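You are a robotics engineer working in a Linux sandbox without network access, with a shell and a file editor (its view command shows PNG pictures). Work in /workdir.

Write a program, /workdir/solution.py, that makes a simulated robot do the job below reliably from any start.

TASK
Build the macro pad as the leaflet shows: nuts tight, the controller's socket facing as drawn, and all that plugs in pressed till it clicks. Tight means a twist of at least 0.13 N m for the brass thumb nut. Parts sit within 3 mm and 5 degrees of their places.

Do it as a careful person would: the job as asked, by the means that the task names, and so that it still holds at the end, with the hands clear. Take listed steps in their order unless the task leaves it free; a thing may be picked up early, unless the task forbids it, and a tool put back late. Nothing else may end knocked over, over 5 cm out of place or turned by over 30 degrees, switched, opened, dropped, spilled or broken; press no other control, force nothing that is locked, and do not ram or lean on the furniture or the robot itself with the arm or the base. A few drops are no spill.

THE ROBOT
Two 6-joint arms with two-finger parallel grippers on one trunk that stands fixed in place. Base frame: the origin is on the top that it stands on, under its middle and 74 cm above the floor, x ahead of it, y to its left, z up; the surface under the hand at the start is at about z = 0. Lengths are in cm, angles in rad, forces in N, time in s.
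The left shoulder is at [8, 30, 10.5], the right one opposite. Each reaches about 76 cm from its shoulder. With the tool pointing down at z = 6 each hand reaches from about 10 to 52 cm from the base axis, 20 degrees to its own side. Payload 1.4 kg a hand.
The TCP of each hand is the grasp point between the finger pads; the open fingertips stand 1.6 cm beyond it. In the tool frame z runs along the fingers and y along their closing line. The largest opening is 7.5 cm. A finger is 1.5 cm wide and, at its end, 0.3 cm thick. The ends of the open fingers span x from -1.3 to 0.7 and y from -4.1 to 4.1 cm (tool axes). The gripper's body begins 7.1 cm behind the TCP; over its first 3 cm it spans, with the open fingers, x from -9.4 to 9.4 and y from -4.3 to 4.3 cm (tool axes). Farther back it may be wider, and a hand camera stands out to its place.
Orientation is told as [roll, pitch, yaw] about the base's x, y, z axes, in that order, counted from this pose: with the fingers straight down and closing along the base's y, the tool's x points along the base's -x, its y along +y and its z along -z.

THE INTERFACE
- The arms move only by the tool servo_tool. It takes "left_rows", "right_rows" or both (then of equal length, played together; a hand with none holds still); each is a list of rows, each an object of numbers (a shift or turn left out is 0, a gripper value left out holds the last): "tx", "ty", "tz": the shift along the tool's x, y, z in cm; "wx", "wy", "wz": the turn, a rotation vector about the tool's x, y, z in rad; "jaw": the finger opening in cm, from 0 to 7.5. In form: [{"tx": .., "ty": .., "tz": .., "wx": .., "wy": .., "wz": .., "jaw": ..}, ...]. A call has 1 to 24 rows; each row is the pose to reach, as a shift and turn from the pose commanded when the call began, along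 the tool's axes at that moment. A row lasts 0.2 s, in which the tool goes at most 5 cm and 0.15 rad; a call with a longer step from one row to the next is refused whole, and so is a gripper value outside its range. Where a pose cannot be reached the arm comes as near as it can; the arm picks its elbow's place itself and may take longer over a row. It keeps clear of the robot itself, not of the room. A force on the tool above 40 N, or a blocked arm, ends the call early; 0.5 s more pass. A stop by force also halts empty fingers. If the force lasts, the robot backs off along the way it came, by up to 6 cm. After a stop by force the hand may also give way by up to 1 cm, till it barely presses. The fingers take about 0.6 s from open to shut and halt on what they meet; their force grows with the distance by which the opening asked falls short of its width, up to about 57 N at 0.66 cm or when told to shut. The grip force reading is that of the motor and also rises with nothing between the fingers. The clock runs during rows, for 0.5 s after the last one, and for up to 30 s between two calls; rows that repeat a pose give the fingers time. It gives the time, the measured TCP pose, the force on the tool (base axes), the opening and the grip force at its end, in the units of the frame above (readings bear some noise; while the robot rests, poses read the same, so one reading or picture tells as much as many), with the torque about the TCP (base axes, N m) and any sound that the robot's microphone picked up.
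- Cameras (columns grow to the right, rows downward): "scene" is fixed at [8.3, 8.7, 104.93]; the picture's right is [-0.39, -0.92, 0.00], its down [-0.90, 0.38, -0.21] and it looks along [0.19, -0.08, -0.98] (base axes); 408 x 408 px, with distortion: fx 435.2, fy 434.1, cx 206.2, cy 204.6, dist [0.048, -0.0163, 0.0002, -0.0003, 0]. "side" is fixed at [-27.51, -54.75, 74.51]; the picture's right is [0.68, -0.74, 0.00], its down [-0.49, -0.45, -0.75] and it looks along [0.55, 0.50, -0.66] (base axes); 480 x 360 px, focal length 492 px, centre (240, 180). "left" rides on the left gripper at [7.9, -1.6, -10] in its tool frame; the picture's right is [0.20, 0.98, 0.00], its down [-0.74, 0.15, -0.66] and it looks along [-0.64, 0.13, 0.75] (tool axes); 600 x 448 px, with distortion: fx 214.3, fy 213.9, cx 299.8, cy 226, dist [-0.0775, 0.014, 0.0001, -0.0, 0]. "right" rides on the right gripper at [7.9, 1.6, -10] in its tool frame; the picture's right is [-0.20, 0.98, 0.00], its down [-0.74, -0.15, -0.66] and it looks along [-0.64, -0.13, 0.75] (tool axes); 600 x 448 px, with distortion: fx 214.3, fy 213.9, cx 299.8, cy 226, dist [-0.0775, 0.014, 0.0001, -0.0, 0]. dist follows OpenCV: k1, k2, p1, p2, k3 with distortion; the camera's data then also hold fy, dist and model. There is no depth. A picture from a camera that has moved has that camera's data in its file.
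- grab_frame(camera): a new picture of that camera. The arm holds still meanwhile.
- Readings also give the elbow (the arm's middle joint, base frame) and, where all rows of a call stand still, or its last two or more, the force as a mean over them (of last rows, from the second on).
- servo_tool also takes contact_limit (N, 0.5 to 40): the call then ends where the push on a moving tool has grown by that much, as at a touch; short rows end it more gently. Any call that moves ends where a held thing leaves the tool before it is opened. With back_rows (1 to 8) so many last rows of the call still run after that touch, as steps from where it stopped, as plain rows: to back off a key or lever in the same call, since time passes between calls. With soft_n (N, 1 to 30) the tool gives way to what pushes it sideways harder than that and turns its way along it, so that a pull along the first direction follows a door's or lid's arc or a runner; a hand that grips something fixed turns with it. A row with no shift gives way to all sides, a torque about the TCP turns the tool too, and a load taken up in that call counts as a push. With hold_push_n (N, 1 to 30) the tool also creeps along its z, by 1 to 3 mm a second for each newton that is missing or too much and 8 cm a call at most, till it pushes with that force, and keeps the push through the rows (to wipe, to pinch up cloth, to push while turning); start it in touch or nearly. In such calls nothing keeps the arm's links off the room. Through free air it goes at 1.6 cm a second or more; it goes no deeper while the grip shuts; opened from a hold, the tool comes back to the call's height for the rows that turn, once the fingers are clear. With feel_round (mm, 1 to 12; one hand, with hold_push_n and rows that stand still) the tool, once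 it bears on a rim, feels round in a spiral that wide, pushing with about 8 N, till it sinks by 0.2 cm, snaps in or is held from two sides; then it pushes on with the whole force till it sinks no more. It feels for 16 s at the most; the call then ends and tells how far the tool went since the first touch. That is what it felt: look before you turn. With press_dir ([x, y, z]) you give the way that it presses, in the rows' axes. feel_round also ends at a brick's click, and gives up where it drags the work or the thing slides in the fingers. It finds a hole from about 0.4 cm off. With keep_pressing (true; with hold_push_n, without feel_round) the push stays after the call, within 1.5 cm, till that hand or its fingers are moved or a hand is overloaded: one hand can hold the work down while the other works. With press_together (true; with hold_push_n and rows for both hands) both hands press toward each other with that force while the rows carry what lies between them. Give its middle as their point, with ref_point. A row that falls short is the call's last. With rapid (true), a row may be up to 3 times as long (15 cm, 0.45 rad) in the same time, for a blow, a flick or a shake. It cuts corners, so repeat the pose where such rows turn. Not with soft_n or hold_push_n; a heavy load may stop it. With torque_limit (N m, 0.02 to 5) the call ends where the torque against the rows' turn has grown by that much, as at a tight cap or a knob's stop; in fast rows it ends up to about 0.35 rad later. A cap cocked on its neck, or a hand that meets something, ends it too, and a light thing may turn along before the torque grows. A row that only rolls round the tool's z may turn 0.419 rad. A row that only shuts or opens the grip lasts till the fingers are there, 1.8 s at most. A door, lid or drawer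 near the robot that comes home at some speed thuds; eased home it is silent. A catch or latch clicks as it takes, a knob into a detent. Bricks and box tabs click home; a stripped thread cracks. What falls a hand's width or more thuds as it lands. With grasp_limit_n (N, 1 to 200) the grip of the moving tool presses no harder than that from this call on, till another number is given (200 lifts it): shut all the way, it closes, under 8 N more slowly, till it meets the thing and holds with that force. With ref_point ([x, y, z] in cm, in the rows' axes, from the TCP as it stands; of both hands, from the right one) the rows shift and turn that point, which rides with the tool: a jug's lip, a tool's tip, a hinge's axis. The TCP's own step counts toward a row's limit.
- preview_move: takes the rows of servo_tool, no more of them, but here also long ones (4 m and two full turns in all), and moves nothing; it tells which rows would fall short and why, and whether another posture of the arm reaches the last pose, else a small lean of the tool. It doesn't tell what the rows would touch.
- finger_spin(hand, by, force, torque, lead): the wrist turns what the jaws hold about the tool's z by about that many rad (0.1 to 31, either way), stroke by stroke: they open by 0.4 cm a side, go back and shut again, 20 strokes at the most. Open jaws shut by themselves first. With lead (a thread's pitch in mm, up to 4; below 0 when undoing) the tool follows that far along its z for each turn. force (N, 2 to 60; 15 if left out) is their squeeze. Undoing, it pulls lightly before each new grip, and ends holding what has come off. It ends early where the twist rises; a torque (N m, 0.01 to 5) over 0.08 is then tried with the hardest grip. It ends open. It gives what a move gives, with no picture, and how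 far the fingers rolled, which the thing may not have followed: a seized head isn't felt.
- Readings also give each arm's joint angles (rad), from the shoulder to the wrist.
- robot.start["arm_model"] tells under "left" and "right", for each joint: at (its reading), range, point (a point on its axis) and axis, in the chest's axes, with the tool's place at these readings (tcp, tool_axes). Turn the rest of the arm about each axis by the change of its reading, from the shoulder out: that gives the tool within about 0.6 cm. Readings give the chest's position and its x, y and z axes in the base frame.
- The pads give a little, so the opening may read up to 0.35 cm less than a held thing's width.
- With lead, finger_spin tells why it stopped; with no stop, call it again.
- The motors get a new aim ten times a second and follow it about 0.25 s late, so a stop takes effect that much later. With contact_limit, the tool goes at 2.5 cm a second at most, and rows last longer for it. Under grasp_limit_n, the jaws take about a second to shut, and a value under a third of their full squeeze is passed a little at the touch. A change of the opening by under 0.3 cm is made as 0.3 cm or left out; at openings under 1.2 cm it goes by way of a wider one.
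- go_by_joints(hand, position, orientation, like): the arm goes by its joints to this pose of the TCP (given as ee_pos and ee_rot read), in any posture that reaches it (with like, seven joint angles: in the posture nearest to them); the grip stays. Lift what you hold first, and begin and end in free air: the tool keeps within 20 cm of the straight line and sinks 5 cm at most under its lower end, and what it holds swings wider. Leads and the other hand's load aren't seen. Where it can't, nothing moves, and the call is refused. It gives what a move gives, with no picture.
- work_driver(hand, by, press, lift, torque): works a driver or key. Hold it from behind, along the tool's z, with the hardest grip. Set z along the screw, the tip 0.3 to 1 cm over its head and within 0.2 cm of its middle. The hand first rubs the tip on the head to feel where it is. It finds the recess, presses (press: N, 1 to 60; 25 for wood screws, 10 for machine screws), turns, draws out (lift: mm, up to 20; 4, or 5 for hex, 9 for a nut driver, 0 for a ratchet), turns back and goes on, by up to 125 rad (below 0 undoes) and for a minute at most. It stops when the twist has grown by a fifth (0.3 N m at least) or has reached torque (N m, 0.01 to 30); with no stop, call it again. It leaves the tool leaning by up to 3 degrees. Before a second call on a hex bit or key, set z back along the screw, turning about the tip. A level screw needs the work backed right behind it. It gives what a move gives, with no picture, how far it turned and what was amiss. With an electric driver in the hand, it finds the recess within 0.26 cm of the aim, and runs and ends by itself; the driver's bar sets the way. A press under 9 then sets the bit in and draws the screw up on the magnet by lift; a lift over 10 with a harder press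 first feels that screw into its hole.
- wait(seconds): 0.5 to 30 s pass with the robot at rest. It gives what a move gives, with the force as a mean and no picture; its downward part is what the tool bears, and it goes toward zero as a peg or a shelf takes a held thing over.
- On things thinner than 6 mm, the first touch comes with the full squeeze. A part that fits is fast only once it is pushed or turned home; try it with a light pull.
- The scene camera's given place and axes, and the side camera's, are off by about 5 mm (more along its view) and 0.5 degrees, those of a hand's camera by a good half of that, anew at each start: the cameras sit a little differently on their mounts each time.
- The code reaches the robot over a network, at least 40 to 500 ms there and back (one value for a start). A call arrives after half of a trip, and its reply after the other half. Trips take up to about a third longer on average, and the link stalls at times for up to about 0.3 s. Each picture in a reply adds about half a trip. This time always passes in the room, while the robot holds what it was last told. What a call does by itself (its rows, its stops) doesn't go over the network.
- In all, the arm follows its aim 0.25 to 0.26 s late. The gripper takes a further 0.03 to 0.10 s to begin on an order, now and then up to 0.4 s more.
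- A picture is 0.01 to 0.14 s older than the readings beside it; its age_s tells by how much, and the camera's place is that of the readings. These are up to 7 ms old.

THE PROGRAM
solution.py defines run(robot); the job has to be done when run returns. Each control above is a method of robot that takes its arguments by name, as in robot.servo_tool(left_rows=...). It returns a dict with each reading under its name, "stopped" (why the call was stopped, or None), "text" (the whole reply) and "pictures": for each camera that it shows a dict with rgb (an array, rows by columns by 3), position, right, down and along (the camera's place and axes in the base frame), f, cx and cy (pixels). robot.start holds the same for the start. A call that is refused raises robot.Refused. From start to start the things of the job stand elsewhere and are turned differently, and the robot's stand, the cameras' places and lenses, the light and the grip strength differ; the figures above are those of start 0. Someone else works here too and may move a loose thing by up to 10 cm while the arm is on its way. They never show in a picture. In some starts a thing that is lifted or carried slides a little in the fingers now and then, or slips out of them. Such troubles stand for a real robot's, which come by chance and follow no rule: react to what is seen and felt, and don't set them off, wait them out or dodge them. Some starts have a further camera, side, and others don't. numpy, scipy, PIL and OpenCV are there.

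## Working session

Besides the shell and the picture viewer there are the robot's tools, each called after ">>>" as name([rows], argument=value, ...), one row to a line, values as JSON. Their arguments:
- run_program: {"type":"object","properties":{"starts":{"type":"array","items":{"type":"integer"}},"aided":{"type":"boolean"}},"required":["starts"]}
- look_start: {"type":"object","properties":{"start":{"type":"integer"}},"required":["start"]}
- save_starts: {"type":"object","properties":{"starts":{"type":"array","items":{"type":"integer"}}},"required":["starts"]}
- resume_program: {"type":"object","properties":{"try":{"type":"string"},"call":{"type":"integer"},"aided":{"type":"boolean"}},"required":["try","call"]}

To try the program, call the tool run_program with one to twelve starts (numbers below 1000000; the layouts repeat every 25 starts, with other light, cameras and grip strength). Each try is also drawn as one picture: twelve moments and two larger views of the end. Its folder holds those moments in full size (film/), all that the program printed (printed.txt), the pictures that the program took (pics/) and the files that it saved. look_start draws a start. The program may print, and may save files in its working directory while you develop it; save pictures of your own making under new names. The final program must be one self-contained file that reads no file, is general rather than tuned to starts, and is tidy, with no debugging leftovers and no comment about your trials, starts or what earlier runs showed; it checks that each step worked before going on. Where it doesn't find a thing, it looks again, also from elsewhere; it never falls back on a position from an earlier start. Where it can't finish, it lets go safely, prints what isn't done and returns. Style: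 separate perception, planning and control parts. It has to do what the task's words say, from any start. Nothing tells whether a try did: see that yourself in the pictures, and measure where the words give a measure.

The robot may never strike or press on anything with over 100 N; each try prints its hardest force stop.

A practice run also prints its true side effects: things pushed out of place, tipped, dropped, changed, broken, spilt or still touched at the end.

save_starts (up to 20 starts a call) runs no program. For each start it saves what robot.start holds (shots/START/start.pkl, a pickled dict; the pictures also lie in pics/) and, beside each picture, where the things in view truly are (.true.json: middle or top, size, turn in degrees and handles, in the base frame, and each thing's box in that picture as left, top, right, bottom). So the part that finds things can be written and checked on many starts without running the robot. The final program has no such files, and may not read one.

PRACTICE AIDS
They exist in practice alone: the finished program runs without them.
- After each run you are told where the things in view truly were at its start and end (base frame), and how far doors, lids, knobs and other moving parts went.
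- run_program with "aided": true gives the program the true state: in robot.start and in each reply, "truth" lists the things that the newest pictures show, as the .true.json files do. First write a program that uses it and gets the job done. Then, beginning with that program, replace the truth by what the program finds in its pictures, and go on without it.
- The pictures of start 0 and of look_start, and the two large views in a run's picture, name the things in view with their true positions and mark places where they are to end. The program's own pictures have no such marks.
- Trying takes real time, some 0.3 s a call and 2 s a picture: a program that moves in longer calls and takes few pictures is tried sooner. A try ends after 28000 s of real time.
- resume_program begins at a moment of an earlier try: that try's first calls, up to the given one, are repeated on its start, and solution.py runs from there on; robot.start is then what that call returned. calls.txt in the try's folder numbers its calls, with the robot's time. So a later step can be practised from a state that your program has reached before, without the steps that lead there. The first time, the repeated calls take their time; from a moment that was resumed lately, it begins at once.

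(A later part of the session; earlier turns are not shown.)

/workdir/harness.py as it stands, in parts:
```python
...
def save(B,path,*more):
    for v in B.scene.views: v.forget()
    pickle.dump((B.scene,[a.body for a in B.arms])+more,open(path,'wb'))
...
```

```bash
cd /workdir; python3 -c "
from PIL import Image
n=['158','163','165','177','183','187','190','197','199']
im=Image.new('RGB',(1800,448*3))
for i,k in enumerate(n): im.paste(Image.open(f'runs/071_start129/pics/{k}_right.png'),((i%3)*600,(i//3)*448))
im.save('v/a.png')
"; cat tmp/rp122.py; echo ------; cat tmp/rp122b.py; sed -n 150,350p src/65_handler.py
```

```text
import sys; sys.path.insert(0,'/workdir')
from ck import *
def cam(p): return pose(Rotation.from_matrix(np.c_[p['right'],p['down'],p['along']]).as_matrix(), p['position'])
deg=lambda t:t*[1,1,1,57.3,57.3,57.3]
V=views_of('070_start122',122); nominal={v.body.side:inverse(v.reading)@cam(loadpic(v.file)) for v in (V[0],V[10])}
ST=start(122); Bd={k:Body(k,ST) for k in ('right','left')}
for k in Bd: Bd[k].mount=nominal[k].copy()
last={k:inverse(np.eye(4))@cam(loadpic(f'/workdir/runs/069_start122/pics/000_{k}'))@inverse(nominal[k]) for k in Bd}; table={k:None for k in Bd}
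def view(n,side='right',opening=7.5):
    p=loadpic(f'/workdir/runs/069_start122/pics/{n:03}_{side}'); b=Bd[side]; last[side]=r=cam(p)@inverse(nominal[side])
    o=Bd['left' if side=='right' else 'right']; oj=o.joints(last[o.side])
    balls=np.vstack([b.arm_balls(b.joints(r)),MAST]+([o.arm_balls(oj),o.hand_balls(oj)] if n<17 else []))
    v=View(p,b,r,opening,balls,table[side]); table[side]=v.table; return v
S=Scene(list(Bd.values()))
vs=[view(0,'right'),view(0,'left')]+[view(n,'left') for n in (2,5,7,10,12)]+[view(n) for n in (18,20,23,25,28,30,33,35,38,40,42)]
S.calibrate(vs)
for p,m in S.marks.items(): print(p.name,show(m.frame),len(m.sightings))
pickle.dump((S,Bd,last,table,nominal),open('/workdir/tmp/s122.pkl','wb'))
------
exec(open('/workdir/tmp/rp122.py').read().split('S=Scene')[0])
S,Bd,last,table,nominal=pickle.load(open('/workdir/tmp/s122.pkl','rb'))
import lib
byname={p.name:p for p in LAYERS}
S.marks={byname[p.name]:m for p,m in S.marks.items()}; S.finds=[]
R=recs('070_start122'); held={r['thing']:r['held'] for r in R if r['thing']}
def look(n,op,thing=None):
    v=view(n,'right',op)
    if thing:
        seen=in_hand(v,thing,v.hand@held[thing.name])
        if seen is not None: held[thing.name]=inverse(v.hand)@seen
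        else: print('no load')
        v.mask_solid(carry(v.hand@held[thing.name],thing.corners))
    S.add(v); return v
def laid(plate,pad,turn,v):
    f=pad@shifted(z=LAYER_TOP[plate])@turn; s=Sighting(v,plate,f,0.3); print('laid',plate.name,s.good,s.agreeing,s.shown,deg(twist_of(inverse(f)@s.frame)),show(s.frame))
    return S.note_laid(plate,f,pad,v)
def padin(v):
    was=S.pad; p,good=S.pad_in(v); print('pad',good,show(was),show(p),deg(twist_of(inverse(was)@p))); return p
look(45,7.3); S.lose(BASE,S.marks[BASE].frame); look(60,5.59,BASE)
S.expect(BASE,flat_pose(18.9,-11.0,.89,np.radians(-9))); look(68,7.3); b=S.marks[BASE].frame; print(show(b)); S.note_top(BASE,b,levelled(b,0))
look(71,7); S.lose(CORK,S.marks[CORK].frame); look(84,5.55,CORK); pad=padin(look(87,5.55,CORK)); look(92,5.55,CORK); print(laid(CORK,pad,np.eye(4),look(97,7)))
look(102,2.5); S.lose(BOARD,S.marks[BOARD].frame); look(109,1.06,BOARD); pad=padin(look(112,1.06,BOARD)); v=look(119,1.06,BOARD); print(show(v.hand@held['circuit board'])); v=look(124,2.5); print(laid(BOARD,pad,np.eye(4),v))
if S.top is not BOARD:
    S.last_seen[BOARD]=pad@shifted(z=1.25); S.search(BOARD,[v],None); f=S.marks[BOARD].frame; print('found',show(f),show(S.pad)); S.note_top(BOARD,f,S.pad)
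look(126,7); S.lose(SPACER,S.marks[SPACER].frame); look(140,5.57,SPACER); pad=padin(look(142,5.57,SPACER)); v=look(153,5.57,SPACER); print(show(v.hand@held['spacer'])); print(laid(SPACER,pad,np.eye(4),look(157,7)))
            arm.set_jaw(arm.grasp.opening)
            arm.nudge([(0, 0, rise)])
            self.shut(arm, part)

    def close_on(self, arm, thing, frame, grasp, rise):
        """Brings the open fingers down round a thing from a little above it and shuts them; gives its pose in the hand."""
        hand, near = grasp.over(frame), grasp.over(frame, rise)
        arm.follow([near], stride=2.0)
        arm.settle(near, 0.1)
        if arm.miss(near) > 0.5:
            raise Trouble(f"the hand does not get to the {thing.name}")
        if abs(arm.opening - grasp.opening) > 0.3:
            arm.set_jaw(grasp.opening)
        arm.grasp, exact = grasp, thing in PARTS and grasp.fitting and grasp.force == HARDEST and not grasp.touching
        aim = shifted(z=exact * DROOP * norm(hand[:2, 3] - arm.body.chain.foot)) @ hand
        arm.follow([aim], stride=0.7)
        for allowed in (1.0, 0.45, 0.45, 0.19)[:3 + exact]:
            if arm.hand[2, 3] > aim[2, 3] + allowed:
                raise Trouble(f"something beside the {thing.name} is in the fingers' way")
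            arm.settle(aim, 0.12 if grasp.touching else 0.09, tries=1)
        if grasp.touching:
            arm.press(2)
        self.shut(arm, thing)
        if exact and arm.opening > 0.2:
            self.correct_depth(arm, thing, hand[2, 3])
        if not arm.grips():
            raise Trouble(f"the fingers have missed the {thing.name}")
        held = inverse(grasp.hand)
        held[[0, 2], 3] = (inverse(arm.hand) @ frame)[[0, 2], 3]
        return held

    def take(self, move):
        """Takes a thing as a move says; gives the arm, or None if the thing is not as the move supposed."""
        arm, grasp, thing, frame = self.arm_with(move.body), move.grasp, move.thing, move.frame
        way, planned = self.way_to(move), grasp.over(frame)
        self.planner.tried.append(planned)
        if way is not None:
            arm.follow(way, grasp.first.opening)
            frame = self.inspect(arm, thing, frame)
        if frame is None:
            return None
        if way is None or not arm.may_follow(grasp.descent(frame)):
            self.planner.barred += [(arm.body, planned), (arm.body, grasp.over(frame))]
            return None
        self.scene.unsteady.add(thing.whole)
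        self.misses[thing] += 1
        arm.grasp = grasp.first
        arm.follow(grasp.descent(frame)[:1], stride=2.5)
        held = self.close_on(arm, thing, frame, grasp.first, 1.4)
        if grasp.first is not grasp:
            frame = levelled(arm.hand @ held, frame[2, 3])
            arm.set_jaw(grasp.first.opening, grasp_limit_n=HARDEST)
            held = self.close_on(arm, thing, frame, grasp, 0.7)
        arm.thing, arm.held, self.misses[thing] = thing, held, 0
        self.scene.lose(thing, frame)
        arm.follow([shifted(*height * frame[:3, :3] @ grasp.way) @ arm.hand for height in (0.6, 1.6, 3.4)], stride=1.0)
        self.look(arm)
        return arm

    def let_go(self, arm, widest=WIDE_OPEN):
        """Opens the fingers and draws the hand back the way it came."""
        grasp, arm.thing = arm.grasp, None
        if arm.opening < grasp.opening - 0.1 or arm.squeeze > 3:
            arm.set_jaw(min(max(grasp.opening, arm.opening + 0.5), widest), grasp_limit_n=HARDEST)
        arm.grasp, clear = None, arm.hand @ shifted(z=-2.8) if grasp.slanting else shifted(z=2.5) @ arm.hand
        arm.follow([clear, self.room.above(arm.body, clear, HOVER, arm.opening)], stride=2.0)

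    def put_down(self, arm, place):
        thing, hand = arm.thing, place @ inverse(arm.held)
        self.planner.shunned.append(hand)
        self.travel(arm, shifted(z=3.5) @ hand)
        arm.settle(shifted(z=1.6) @ hand, 0.3, 9.0)
        arm.follow([shifted(z=0.3) @ hand], stride=0.7)
        arm.press(2)
        self.planner.shunned.pop()
        self.scene.expect(thing, levelled(arm.hand @ arm.held, place[2, 3]))
        self.let_go(arm)
        self.look(arm)

    def set_aside(self, arm):
        """Puts what a hand holds on a free place, or back where it was."""
        hold = copy.copy(arm.grasp)
        hold.hand = inverse(arm.held)
        move = self.planner.onto_table([Move(0, arm.body, hold, arm.thing, arm.hand @ arm.held, None)], anywhere)
        self.put_down(arm, move.target if move else self.scene.last_seen[arm.thing.whole])

    def put_aside(self, thing, move):
        if move is None:
            raise Trouble(f"there is no way to move the {thing.name}")
        arm = self.take(move)
        if arm:
            self.put_down(arm, move.target)

    def shove(self, plate, frame, shove):
        """Frees a plate that has fallen where the fingers can't get round it."""
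        arm = self.arm_with(shove.body)
        self.park(arm.other)
        self.travel(arm, self.room.above(arm.body, shove.hands[-1], CRUISE, 0.0), 0.0)
        frame = self.inspect(arm, plate, frame)
        shove = frame is not None and self.planner.shove(plate, frame, [arm.body])
        if shove:
            self.planner.tried.append(shove.hands[0])
            self.travel(arm, shifted(z=3.5) @ shove.hands[0])
            self.scene.lose(plate, frame)
            self.misses[plate] = 0
            arm.follow(shove.hands, stride=0.8)
            arm.press(2)
            arm.drag(shove.drag, 2)
            arm.follow([shifted(z=2.5) @ arm.hand, self.room.above(arm.body, arm.hand, CRUISE, 0.0)], WIDE_OPEN, stride=2.0)
            self.look(arm)

    def salvage(self, part):
        """Looks for a lost part on the pad, and moves it to the table if it is there."""
        def go_over(spot):
            move = self.planner.pinch(part, flat_pose(*spot[:2], max(spot[2] - 0.9, LAYER_TOP[TOP_FRAME] - 0.35), yaw_of(self.scene.pad)))
            arm = self.arm_with(move.body)
            self.park(arm.other)
            self.travel(arm, raised(arm.body, move.grasp.over(move.frame), CRUISE - 1), WIDE_OPEN)
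            return arm, move

        arm, _ = go_over(self.scene.pad[:3, 3])
        spot = self.scene.spot_on_pad(part, list(self.glances(arm)))
        if spot is not None:
            arm, move = go_over(spot + self.scene.pad[:3, 0] * (0, 0.35, -0.35)[self.misses[part] % 3])
            self.misses[part] += 1
            arm.held, arm.thing = self.close_on(arm, part, move.frame, move.grasp, 2.2), part
            arm.follow([shifted(z=3.0) @ arm.hand], stride=0.7)
            self.set_aside(arm)
            self.scene.search(part, self.scene.views[-1:], self.scene.last_seen[part])

    def turn_over(self, arm):
        """Stands the nut in a hand on its other end: between the fingers it is rolled on to its side, and then on again."""
        place = self.planner.rolling_place(arm.body, arm.hand @ arm.held)
        if place is None:
            raise Trouble("there is no room to turn the nut over")
        self.put_down(arm, place @ flat_pose(yaw=-arm.grasp.yaw))
        place = self.inspect(arm, NUT, place)
        if place is None:
            raise Trouble("the nut is not where it was put")
        self.scene.lose(NUT, place)
        for ahead, middle in ((0.0, 0.5), (0.35, 0.87)):
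            frame, grasp = place @ shifted(x=ahead), rolling_grasp(middle, -NUT_LEAN)
            self.close_on(arm, NUT, frame, grasp, 1.4)
            rolled = frame @ pose(rotation([0, 2 * NUT_LEAN, 0]), UP * 1.0) @ shifted(z=-middle) @ grasp.hand
            arm.follow([shifted(z=1.2) @ arm.hand, shifted(z=1.0) @ rolled, shifted(z=0.3) @ rolled], stride=0.7)
            arm.press(2)
            arm.set_jaw(grasp.opening)
        self.let_go(arm)
        self.look(arm)

    def uncover(self, thing):
        """A thing's pose, once it is upright and no loose plate lies on it."""
        for _ in range(6):
            frame, hindrance = self.locate(thing), self.scene.hindrance(thing)
            if hindrance is None:
                return frame
            frame = self.uncover(hindrance) if thing in LAYERS else frame
            self.put_aside(hindrance, self.planner.clearing(hindrance, frame))
        raise Trouble(f"the {thing.name} is not free to be taken")

    def fetch(self, thing, landings):
        """Takes a thing so that it can go to one of its landings, by way of the table if need be; gives arm and landing."""
        for turn in range(8):
            frame = self.uncover(thing)
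            move, final = self.planner.next_move(thing, frame, landings)
            if thing in PARTS and turn == 0 and (move is None or move.cost > RISKY):
                self.tour(self.look, frame)
                self.scene.find_leaflets()
                continue
            disturbed = thing in LAYERS and (thing in self.scene.last_seen or self.misses[thing] > 1)
            awkward = disturbed and (move is None or move.cost + self.misses[thing] > AWKWARD + 0.5 * turn)
            shove = awkward and self.planner.shove(thing, frame, self.planner.bodies)
            arm = self.shove(thing, frame, shove) if shove else self.take(move) if final else self.put_aside(thing, move)
            if arm:
                return arm, move.target
        raise Trouble(f"the {thing.name} could not be taken")

    def bring_out(self, part):
        """Moves a small part away from an arm's foot if it lies close by one."""
        for _ in range(4):
            finds = [find for find in self.scene.sure_finds(part) if self.planner.foot_distance(find.frame) < CRAMPED]
            move = finds and self.planner.outward(finds[0].part, finds[0].frame)
            if not move:
                break
            self.put_aside(part, move)
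            self.locate(part)

    def recover(self):
        """Leaves both hands empty and clear of the table, whatever they were doing."""
        for arm in self.arms:
            if arm.stuck and arm.hand[2, 3] > 5.5:
                arm.swing(self.room.parking(arm.body))
            if arm.thing and arm.grips():
                self.set_aside(arm)
            elif arm.grasp:
                if arm.thing:
                    self.scene.last_seen[arm.thing.whole] = arm.hand @ arm.held
                self.let_go(arm)
                self.look(arm)
```

View /workdir/v/a.png

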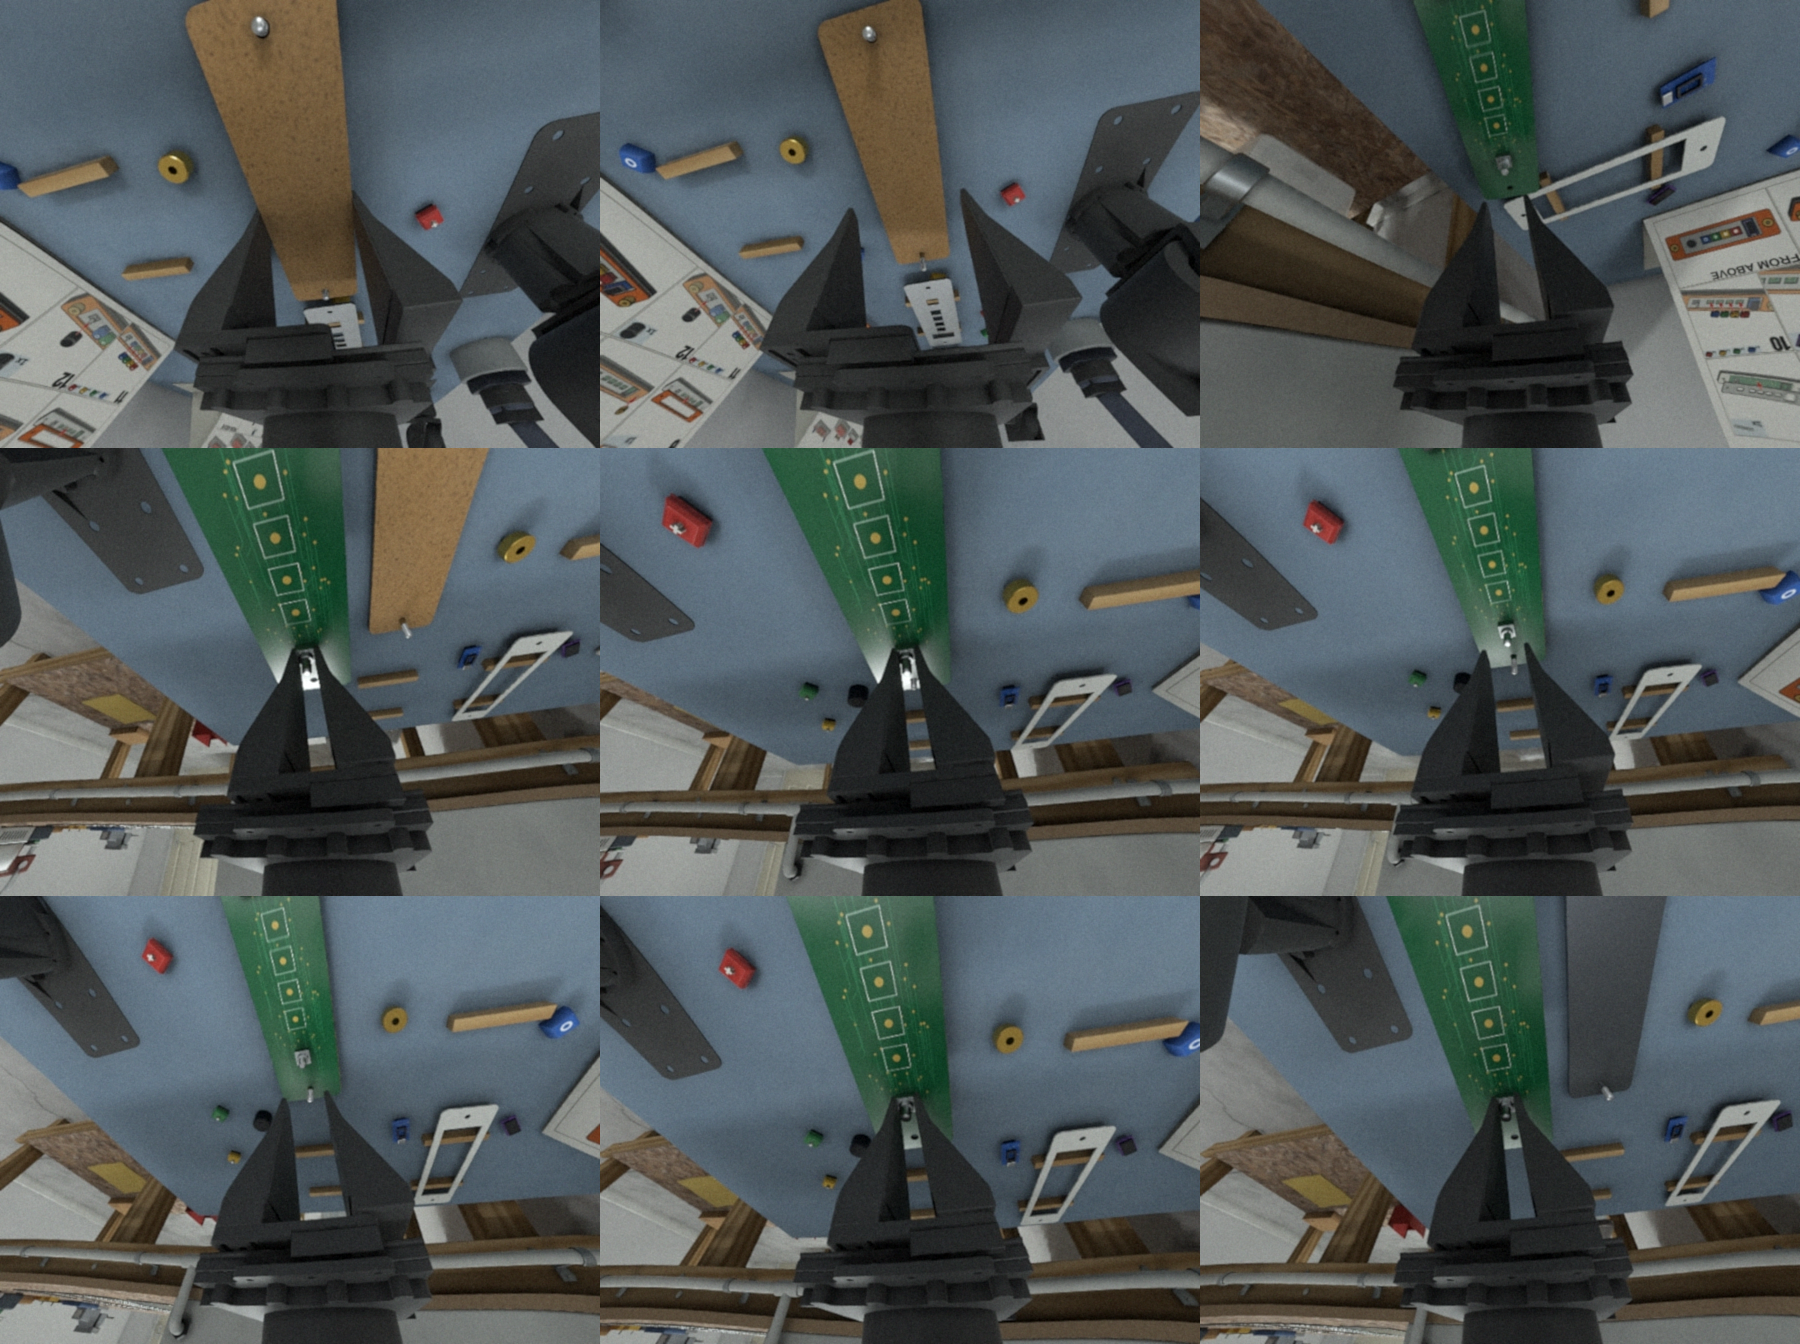

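```bash
cd /workdir; cat src/32_plates.py; cat src/34_atlas.py
```

```text
# ================================================================ perception: plates

TONE_BLUR = np.array([0.12, 0.04, 0.04], np.float32)
PALE = ("grey", "white")      # shades that can be taken for one another
LEANS = ((0, 0), (0.25, 0), (-0.25, 0), (0, 0.1), (0, -0.1), (0.6, 0), (-0.6, 0))      # about u and v, to start from
EDGE_MIX = np.array([[0.33, 0.33, 0.33], [1.0, 0, -0.85], [-0.6, 1.1, -0.5]], np.float32).T


def likeness(tone, *shades):
    """How well tones match any of these shades, from 0 to 1."""
    ranges = [np.array(SHADES[shade], np.float32).T for shade in shades]
    beyond = [np.maximum(np.maximum(low - tone, tone - high), 0) / TONE_BLUR for low, high in ranges]
    return np.exp(-0.5 * np.min([(far * far).sum(-1) for far in beyond], 0))


def steps_along(profiles, width):
    """At each place of the profiles, the mean over the samples before it less that over those after it."""
    kernel = np.r_[np.ones(width), 0, -np.ones(width)].astype(np.float32) / width
    return cv2.filter2D(profiles, -1, kernel[None], borderType=cv2.BORDER_REPLICATE)


def trace_rims(view, thing, frame, reach):
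    """Looks for a thing's rims within reach (pixels) of where its pose puts them.

    Gives, for the samples that the view shows: how the pose moves each across its rim, how far it
    is from the rim in the picture, that distance's spread (infinite where no rim is seen).
    """
    to_camera = inverse(view.camera) @ frame

    def seen(local):
        return view.lens.project(carry(to_camera, local))

    points, across, flank, vague = thing.outline(seen, reach >= 4)
    pixels = seen(points)
    keep = view.shows(pixels, 3) if len(points) else np.zeros(0, bool)
    if keep.sum() < 4:
        return np.zeros((0, 6)), np.zeros(0), np.zeros(0)
    points, pixels, across, flank, vague = (values[keep] for values in (points, pixels, across, flank, vague))

    pitch = 0.5 if reach < 4 else 1.0
    offsets = np.arange(-math.ceil(reach / pitch) - 4, math.ceil(reach / pitch) + 5) * pitch
    line = pixels[:, None] + across[:, None] * offsets[:, None]
    rgb = sample(view.rgb, line)
    step = steps_along(likeness(tones(rgb), *thing.shades), 4)
    if reach < 4:
        slope = np.linalg.norm(steps_along(rgb @ EDGE_MIX, 1), axis=-1)
        worth = slope * np.clip(cv2.dilate(step, np.ones((1, 5))) / 0.3, 0, 1) / 3.0
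    else:
        worth = step * 3.0 * np.exp(-0.5 * (offsets / reach) ** 2)
    worth = worth * view.shows(line, 2)
    rows, best = np.arange(len(worth)), worth[:, 4:-4].argmax(1) + 4
    before, peak, after = (worth[rows, best + i] for i in (-1, 0, 1))
    found = (peak > 1.0) & (peak >= before) & (peak >= after)
    gaps = offsets[best] + pitch * 0.5 * (before - after) / np.minimum(before - 2 * peak + after, -1e-6)
    spreads = (0.3 + 1.0 / np.maximum(peak, 1.0) + 1.2 * flank) if reach < 4 else reach / 4 + flank / 2
    moves = np.stack([((seen(points + 1e-3 * axis) - pixels) * across).sum(1) / 1e-3 for axis in np.eye(3)], 1)
    return np.hstack([moves, np.cross(points, moves)]), np.where(found, gaps, 0), np.where(found, spreads * vague, np.inf)


def rim_equations(effect, gaps, spreads, prior_firm, prior_pull):
    """Normal equations of the rim samples, with those that disagree with the rest weighed down."""
    step = np.zeros(6)
    for _ in range(4):
        weights = 1 / (spreads ** 2 + (gaps - effect @ step) ** 2)
        weights *= 1 / (1 + ((gaps - effect @ step) / (3 * spreads)) ** 2)
        firm, pull = effect.T @ (effect * weights[:, None]), -effect.T @ (weights * gaps)
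        step = -np.linalg.solve(firm + prior_firm, pull + prior_pull)
    agreeing = np.isfinite(spreads) & (np.abs(gaps - effect @ step) < 2 * spreads)
    return firm, pull, step, agreeing


class Fit:
    """The pose near a guess at which a thing's rims best match some views."""

    def __init__(self, views, thing, guess, spread, reaches):
        self.frame, prior = guess, np.diag(np.asarray(spread, float) ** -2)
        for reach in reaches:
            traces = [trace_rims(view, thing, self.frame, reach) for view in views]
            effect, gaps, spreads = (np.concatenate(part) for part in zip(*traces))
            prior_pull = prior @ twist_of(inverse(guess) @ self.frame)
            self.firm, pull, step, agreeing = rim_equations(effect, gaps, spreads, prior, prior_pull)
            self.frame = self.frame @ twisted(step)
        self.pull = pull + self.firm @ step
        self.agreeing, self.shown = int(agreeing.sum()), len(agreeing)      # how many samples agree, and of how many
        crosswise = agreeing[np.abs(effect[:, 0]) > np.abs(effect[:, 1])]
        self.anchored = crosswise.sum() >= 3                                # whether they fix its place lengthwise
        self.good = self.anchored and self.agreeing >= 25 and agreeing.mean() > 0.45 and crosswise.mean() >= 0.35
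        self.refuted = self.shown >= 50 and agreeing.mean() < (0.3 if self.anchored else 0.55)


class Sighting(Fit):
    """What one view tells about a plate's pose relative to its camera."""

    def __init__(self, view, plate, guess, spread):
        super().__init__([view], plate, guess, spread * np.array([1, 1, 1, 0.12, 0.08, 0.08]), (8, 5, 3, 2, 2))
        self.view, self.relative = view, inverse(view.camera) @ self.frame
        into_plate = adjoint(inverse(self.frame) @ view.hand)
        noise = into_plate @ np.diag(VIEW_NOISE ** 2) @ into_plate.T
        loosen = np.linalg.inv(np.eye(6) + self.firm @ noise)
        self.firm, self.pull = loosen @ self.firm, loosen @ self.pull

    def linearised(self, frame):
        gap = twist_of(inverse(self.view.camera @ self.relative) @ frame)
        weight = 1 / (1 + gap @ self.firm @ gap / 12)
        return weight * self.firm, weight * (self.firm @ gap + self.pull)


def match_plate(plate, grid, evidence):
    """The level poses (x, y, yaw) at which a plate best covers the evidence for it, with their scores."""
    span = np.arange(-28, 29) * grid.step
    x, y = np.meshgrid(span, span, indexing="ij")
    best, turns = np.full(grid.shape, -9.0, np.float32), np.zeros(grid.shape)
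    for yaw in np.arange(0, 2 * math.pi / plate.turns, math.pi / 36):
        u, v = x * math.cos(yaw) + y * math.sin(yaw), y * math.cos(yaw) - x * math.sin(yaw)
        top = plate.covers(u, v)
        beside = ~top & (np.abs(u) < HALF_LENGTH + 1.0) & (np.abs(v) < HALF_WIDTH + 1.0)
        kernel = top / top.sum() - 0.8 * beside / beside.sum()
        score = cv2.filter2D(evidence, -1, kernel.astype(np.float32), borderType=cv2.BORDER_CONSTANT)
        turns[score > best] = yaw
        best = np.maximum(best, score)
    peaks = np.argwhere((best == cv2.dilate(best, np.ones((13, 13)))) & (best > 0.2))
    found = [(float(best[i, j]), (grid.x[i, j], grid.y[i, j], turns[i, j])) for i, j in peaks]
    return sorted(found, reverse=True)


def best_views(views, frame, count):
    """The views that show most of a plate, and most sharply."""
    marks = carry(frame, [(u, v, 0) for u in (-10, -5, 0, 5, 10) for v in (-2.8, 2.8)])
    worth = [(np.minimum(view.sharpness(marks), 12) * view.shows(view.project(marks), 4)).sum() for view in views]
    return [views[i] for i in np.argsort(worth)[::-1][:count] if worth[i] > 20]


def lift_plate(views, plate, place, height):
    """A plate's full pose from its level pose in a mosaic, and the share of its rims that is seen."""
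    level = flat_pose(place[0], place[1], height, place[2])
    views, fits = best_views(views, level, 5), []
    for lean in LEANS if views else ():
        fit = Fit(views, plate, level @ twisted([0, 0, 0, *lean, 0]), [2, 2, 0.7, 0.15, 0.08, 0.2], (12, 10, 7, 5, 3, 3))
        fits.append((fit.agreeing / max(fit.shown, 60) * (1.0 if fit.anchored else 0.4), fit.frame))
        if fits[-1][0] > 0.8:
            break
    share, frame = max(fits, key=lambda fit: fit[0], default=(0.0, level))
    return share, frame @ HALF_TURN if plate.turns == 1 and facing(views, plate, frame) < 0 else frame


def facing(views, plate, frame):
    """Above 0 if the views show a plate's ends where this pose puts them, below 0 if they are the other way round."""
    looks = []
    for turned in (frame @ HALF_TURN, frame):
        seen = [(view, view.project(carry(turned, plate.telltales))) for view in views]
        alike = [likeness(sample(view.tones, pixels), *plate.shades)[view.shows(pixels)] for view, pixels in seen]
        looks.append(np.concatenate(alike + [[0.5]]).mean())
    return looks[0] - looks[1]


def over(thing, frame, points, margin):
    """Which points lie over or under a thing, and how far above its frame's plane."""
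    local = carry(inverse(frame), points)
    return (np.abs(local[..., :2]) < thing.half_sizes + margin).all(-1), local[..., 2]


def plate_matches(views, plate, allowed, height, covers):
    """Poses at about this height at which the views show a plate, perhaps partly under others; each with a score."""
    def hidden(points):
        return np.any([over(other, frame, points, 0.3)[0] for other, frame in covers] + [np.zeros(points.shape[:-1], bool)], 0)

    grid = Grid(0.4, (-8, 60), (-92, 40))
    rgb, worth = mosaic(views, grid, height)
    evidence = (likeness(tones(rgb), plate.shades[0]) * (worth > 1) * allowed(grid.x, grid.y)).astype(np.float32)
    evidence[hidden(grid.points(height))] = 0.25
    matches = [(score, place) for score, place in match_plate(plate, grid, evidence)
               if hidden(carry(flat_pose(*place[:2], height, place[2]), plate.points)).mean() < 0.8]
    for score, place in matches[:3]:
        if score > 0.5 * matches[0][0]:
            share, frame = lift_plate(views, plate, place, height)
            in_sight = max(1 - hidden(carry(frame, plate.points)).mean(), 0.35)
            sunken = max(-carry(frame, plate.corners)[:, 2].min() - 0.6, 0)      # into the table
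            yield min(share / in_sight, 1.0) + 0.5 * score - min(0.3 * sunken, 0.3), frame


def find_plate(views, plate, allowed, known, refuted, fallen):
    """A plate's pose, or None if the views do not show it.

    It may lie partly under the known plates, and on top of them if it has fallen.  Poses that a
    close look has refuted count less.
    """
    def mistaken(frame):
        alike = [other for thing, other in known if thing.shades[0] in PALE and plate.shades[0] in PALE]
        return any(distance(frame, other) < 0.6 and abs(wrapped(yaw_of(frame) - yaw_of(other), math.pi)) < 0.08
                   and frame[2, 3] < other[2, 3] + 0.15 for other in alike)

    fits = list(plate_matches(views, plate, allowed, plate.thickness + (0 if plate is BASE else STICK_TOP), known))
    for height in (plate.thickness, 1.6, 2.9) if fallen else ():
        if max((score for score, _ in fits), default=0) < 1.15:
            fits += [(score, frame) for score, frame in plate_matches(views, plate, allowed, height, ()) if not mistaken(frame)]
    fits = [(score - 0.15 * sum(distance(frame, old) < 0.8 for old in refuted), frame) for score, frame in fits]
    return max([(0.85, None)] + fits, key=lambda fit: fit[0])[1]


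# ================================================================ perception: the arms' errors

TIE_HEIGHT = 1.0
VIEW_NOISE = np.array([0.04] * 3 + [0.0025] * 3)      # what the arm's model leaves open in any one view


def tie_points(views):
    """Corners that two views both show: (view, other view, pixels in the one, pixels in the other)."""
    grid, half, reach = Grid(0.2, (-4, 50), (-90, 50)), 10, 18
    points, maps = grid.points(TIE_HEIGHT), []
    for view in views:
        pixels = view.project(points)
        clear = view.shows(pixels, 3) & (view.sharpness(points) > 3.5)
        flat = np.clip(sample(view.rgb, pixels), 0, 255).astype(np.uint8) * clear[..., None]
        clear = cv2.erode(clear.astype(np.uint8), np.ones((2 * half + 1,) * 2), borderValue=0)
        strength = sum(cv2.cornerMinEigenVal(np.ascontiguousarray(flat[..., c]), 7) for c in range(3)) * clear
        peaks = np.argwhere((strength == cv2.dilate(strength, np.ones((15, 15)))) & (strength > 1.5e-3))
        maps.append((flat, clear, peaks))
        view.forget()
    ties = []
    for i, j in itertools.combinations(range(len(views)), 2):
        (flat, _, peaks), (other, clear, _), pairs = maps[i], maps[j], []
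        for row, column in peaks[clear[tuple(peaks.T)] > 0]:
            top, left = max(row - half - reach, 0), max(column - half - reach, 0)
            patch = flat[row - half:row + half + 1, column - half:column + half + 1]
            score = cv2.matchTemplate(other[top:row + half + reach + 1, left:column + half + reach + 1],
                                      patch, cv2.TM_CCOEFF_NORMED)
            _, best, _, at = cv2.minMaxLoc(score)
            if best > 0.7 and cv2.circle(score, at, 6, -1, -1).max() < best - 0.08:
                pairs.append([(column, row), (left + at[0] + half, top + at[1] + half)])
        if pairs:
            places = np.insert(grid.place(pairs), 2, TIE_HEIGHT, -1)
            ties.append((views[i], views[j], views[i].project(places[:, 0]), views[j].project(places[:, 1])))
    return ties


class Landmark:
    """A plate that stays where it is while views are taken of it."""

    def __init__(self, frame, rest_heights=()):
        self.frame, self.rest_heights, self.sightings = frame, rest_heights, []


class Atlas:
    """Finds the arms' errors, and the landmarks' poses with them, from what the views agree on."""

    def __init__(self, bodies):
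        self.bodies, self.views, self.landmarks = bodies, [], []
        self.size = len(Body.SPREAD)

    def _span(self, view):
        first = self.bodies.index(view.body) * self.size
        return slice(first, first + self.size)

    def _step(self, curvature, slope):
        """Adds what is known of the errors beforehand, and moves them to where all agrees best."""
        count = len(self.bodies) * self.size
        firmness = np.tile(Body.SPREAD ** -2, len(self.bodies))
        curvature[np.arange(count), np.arange(count)] += firmness
        slope[:count] += firmness * np.concatenate([body.errors for body in self.bodies])
        for index, body in enumerate(self.bodies):      # straight ahead of an arm, its readings are out by millimetres only
            span, ahead = slice(index * self.size, (index + 1) * self.size), np.r_[body.chain.foot + [34, 0], 12]
            effect = (adjoint(shifted(*-ahead)) @ body.error_twists(tool_pose(ahead)))[:3]
            curvature[span, span] += effect.T @ effect / 0.5 ** 2
            slope[span] += effect.T @ (body.hand(tool_pose(ahead))[:3, 3] - ahead) / 0.5 ** 2
        step = -np.linalg.solve(curvature, slope)
        for body, change in zip(self.bodies, step[:count].reshape(-1, self.size)):
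            body.errors += change
        for view in self.views:
            view.update()
        return step[count:]

    def settle_ties(self, ties):
        """A first calibration, to a few millimetres."""
        count = len(self.bodies) * self.size
        for scale in (2.0, 1.2, 0.8, 0.5, 0.35, 0.25, 0.2):
            twists = {id(view): view.body.error_twists(view.reading) for view in self.views}
            curvature, slope = np.zeros((count, count)), np.zeros(count)
            for first, second, *pixels in ties:
                gap, parallax, effect = 0, 0, np.zeros((len(pixels[0]), 2, count))
                for view, seen, sign in zip((first, second), pixels, (1, -1)):
                    spot = view.on_plane(seen, TIE_HEIGHT)
                    lean = (spot - view.camera[:3, 3])[:, :2] / (TIE_HEIGHT - view.camera[2, 3])
                    twist = twists[id(view)]
                    moved = twist[:3] + np.cross(twist[3:].T, spot[:, None]).transpose(0, 2, 1)
                    effect[:, :, self._span(view)] += sign * (moved[:, :2] - lean[:, :, None] * moved[:, 2:])
                    gap, parallax = gap + sign * spot[:, :2], parallax + sign * lean
                firm = np.linalg.inv(scale ** 2 * np.eye(2) + 0.6 ** 2 * parallax[:, :, None] * parallax[:, None])
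                firm /= 1 + np.einsum("ni,nij,nj->n", gap, firm, gap)[:, None, None]
                curvature += np.einsum("nia,nib->ab", effect, firm @ effect, optimize=True)
                slope += np.einsum("nia,nij,nj->a", effect, firm, gap)
            self._step(curvature, slope)

    def settle(self, rounds=3):
        """The fine calibration, from the plates' outlines."""
        count = len(self.bodies) * self.size
        total = count + 6 * len(self.landmarks)
        twists = {id(view): view.body.error_twists(view.reading) for view in self.views}
        for _ in range(rounds):
            curvature, slope = np.zeros((total, total)), np.zeros(total)
            for index, mark in enumerate(self.landmarks):
                own = slice(count + 6 * index, count + 6 * index + 6)
                into_mark = adjoint(inverse(mark.frame))
                for sighting in mark.sightings:
                    firm, pull = sighting.linearised(mark.frame)
                    span, effect = self._span(sighting.view), -into_mark @ twists[id(sighting.view)]
                    curvature[own, own] += firm
                    curvature[own, span] += firm @ effect
                    curvature[span, own] += effect.T @ firm
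                    curvature[span, span] += effect.T @ firm @ effect
                    slope[own] += pull
                    slope[span] += effect.T @ pull
                firm, pull = resting(mark.frame, mark.rest_heights)
                curvature[own, own] += firm
                slope[own] += pull
            for mark, step in zip(self.landmarks, self._step(curvature, slope).reshape(-1, 6)):
                mark.frame = mark.frame @ twisted(step)


def resting(frame, heights):
    """Curvature and slope that draw a plate that is nearly level to the nearest height at which it can rest."""
    gap = np.zeros(6)
    spread = np.array([3.0, 3.0, 3.0, 0.5, 0.5, 0.5])
    if len(heights) and tilt_of(frame) < 0.06:
        lean = frame[:3, :3].T @ UP
        gap[2:5] = min((frame[2, 3] - height for height in heights), key=abs), lean[1], -lean[0]
        spread[2:5] = 0.03, 0.004, 0.002
    firm = np.diag(1 / (spread ** 2 + gap ** 2))
    return firm, firm @ gap
```

>>> save_starts(starts=[129])

```text
shots/129: start.pkl, pics/000_scene.true.json, pics/000_right.true.json, pics/000_left.true.json, pics/000_side.true.json
```

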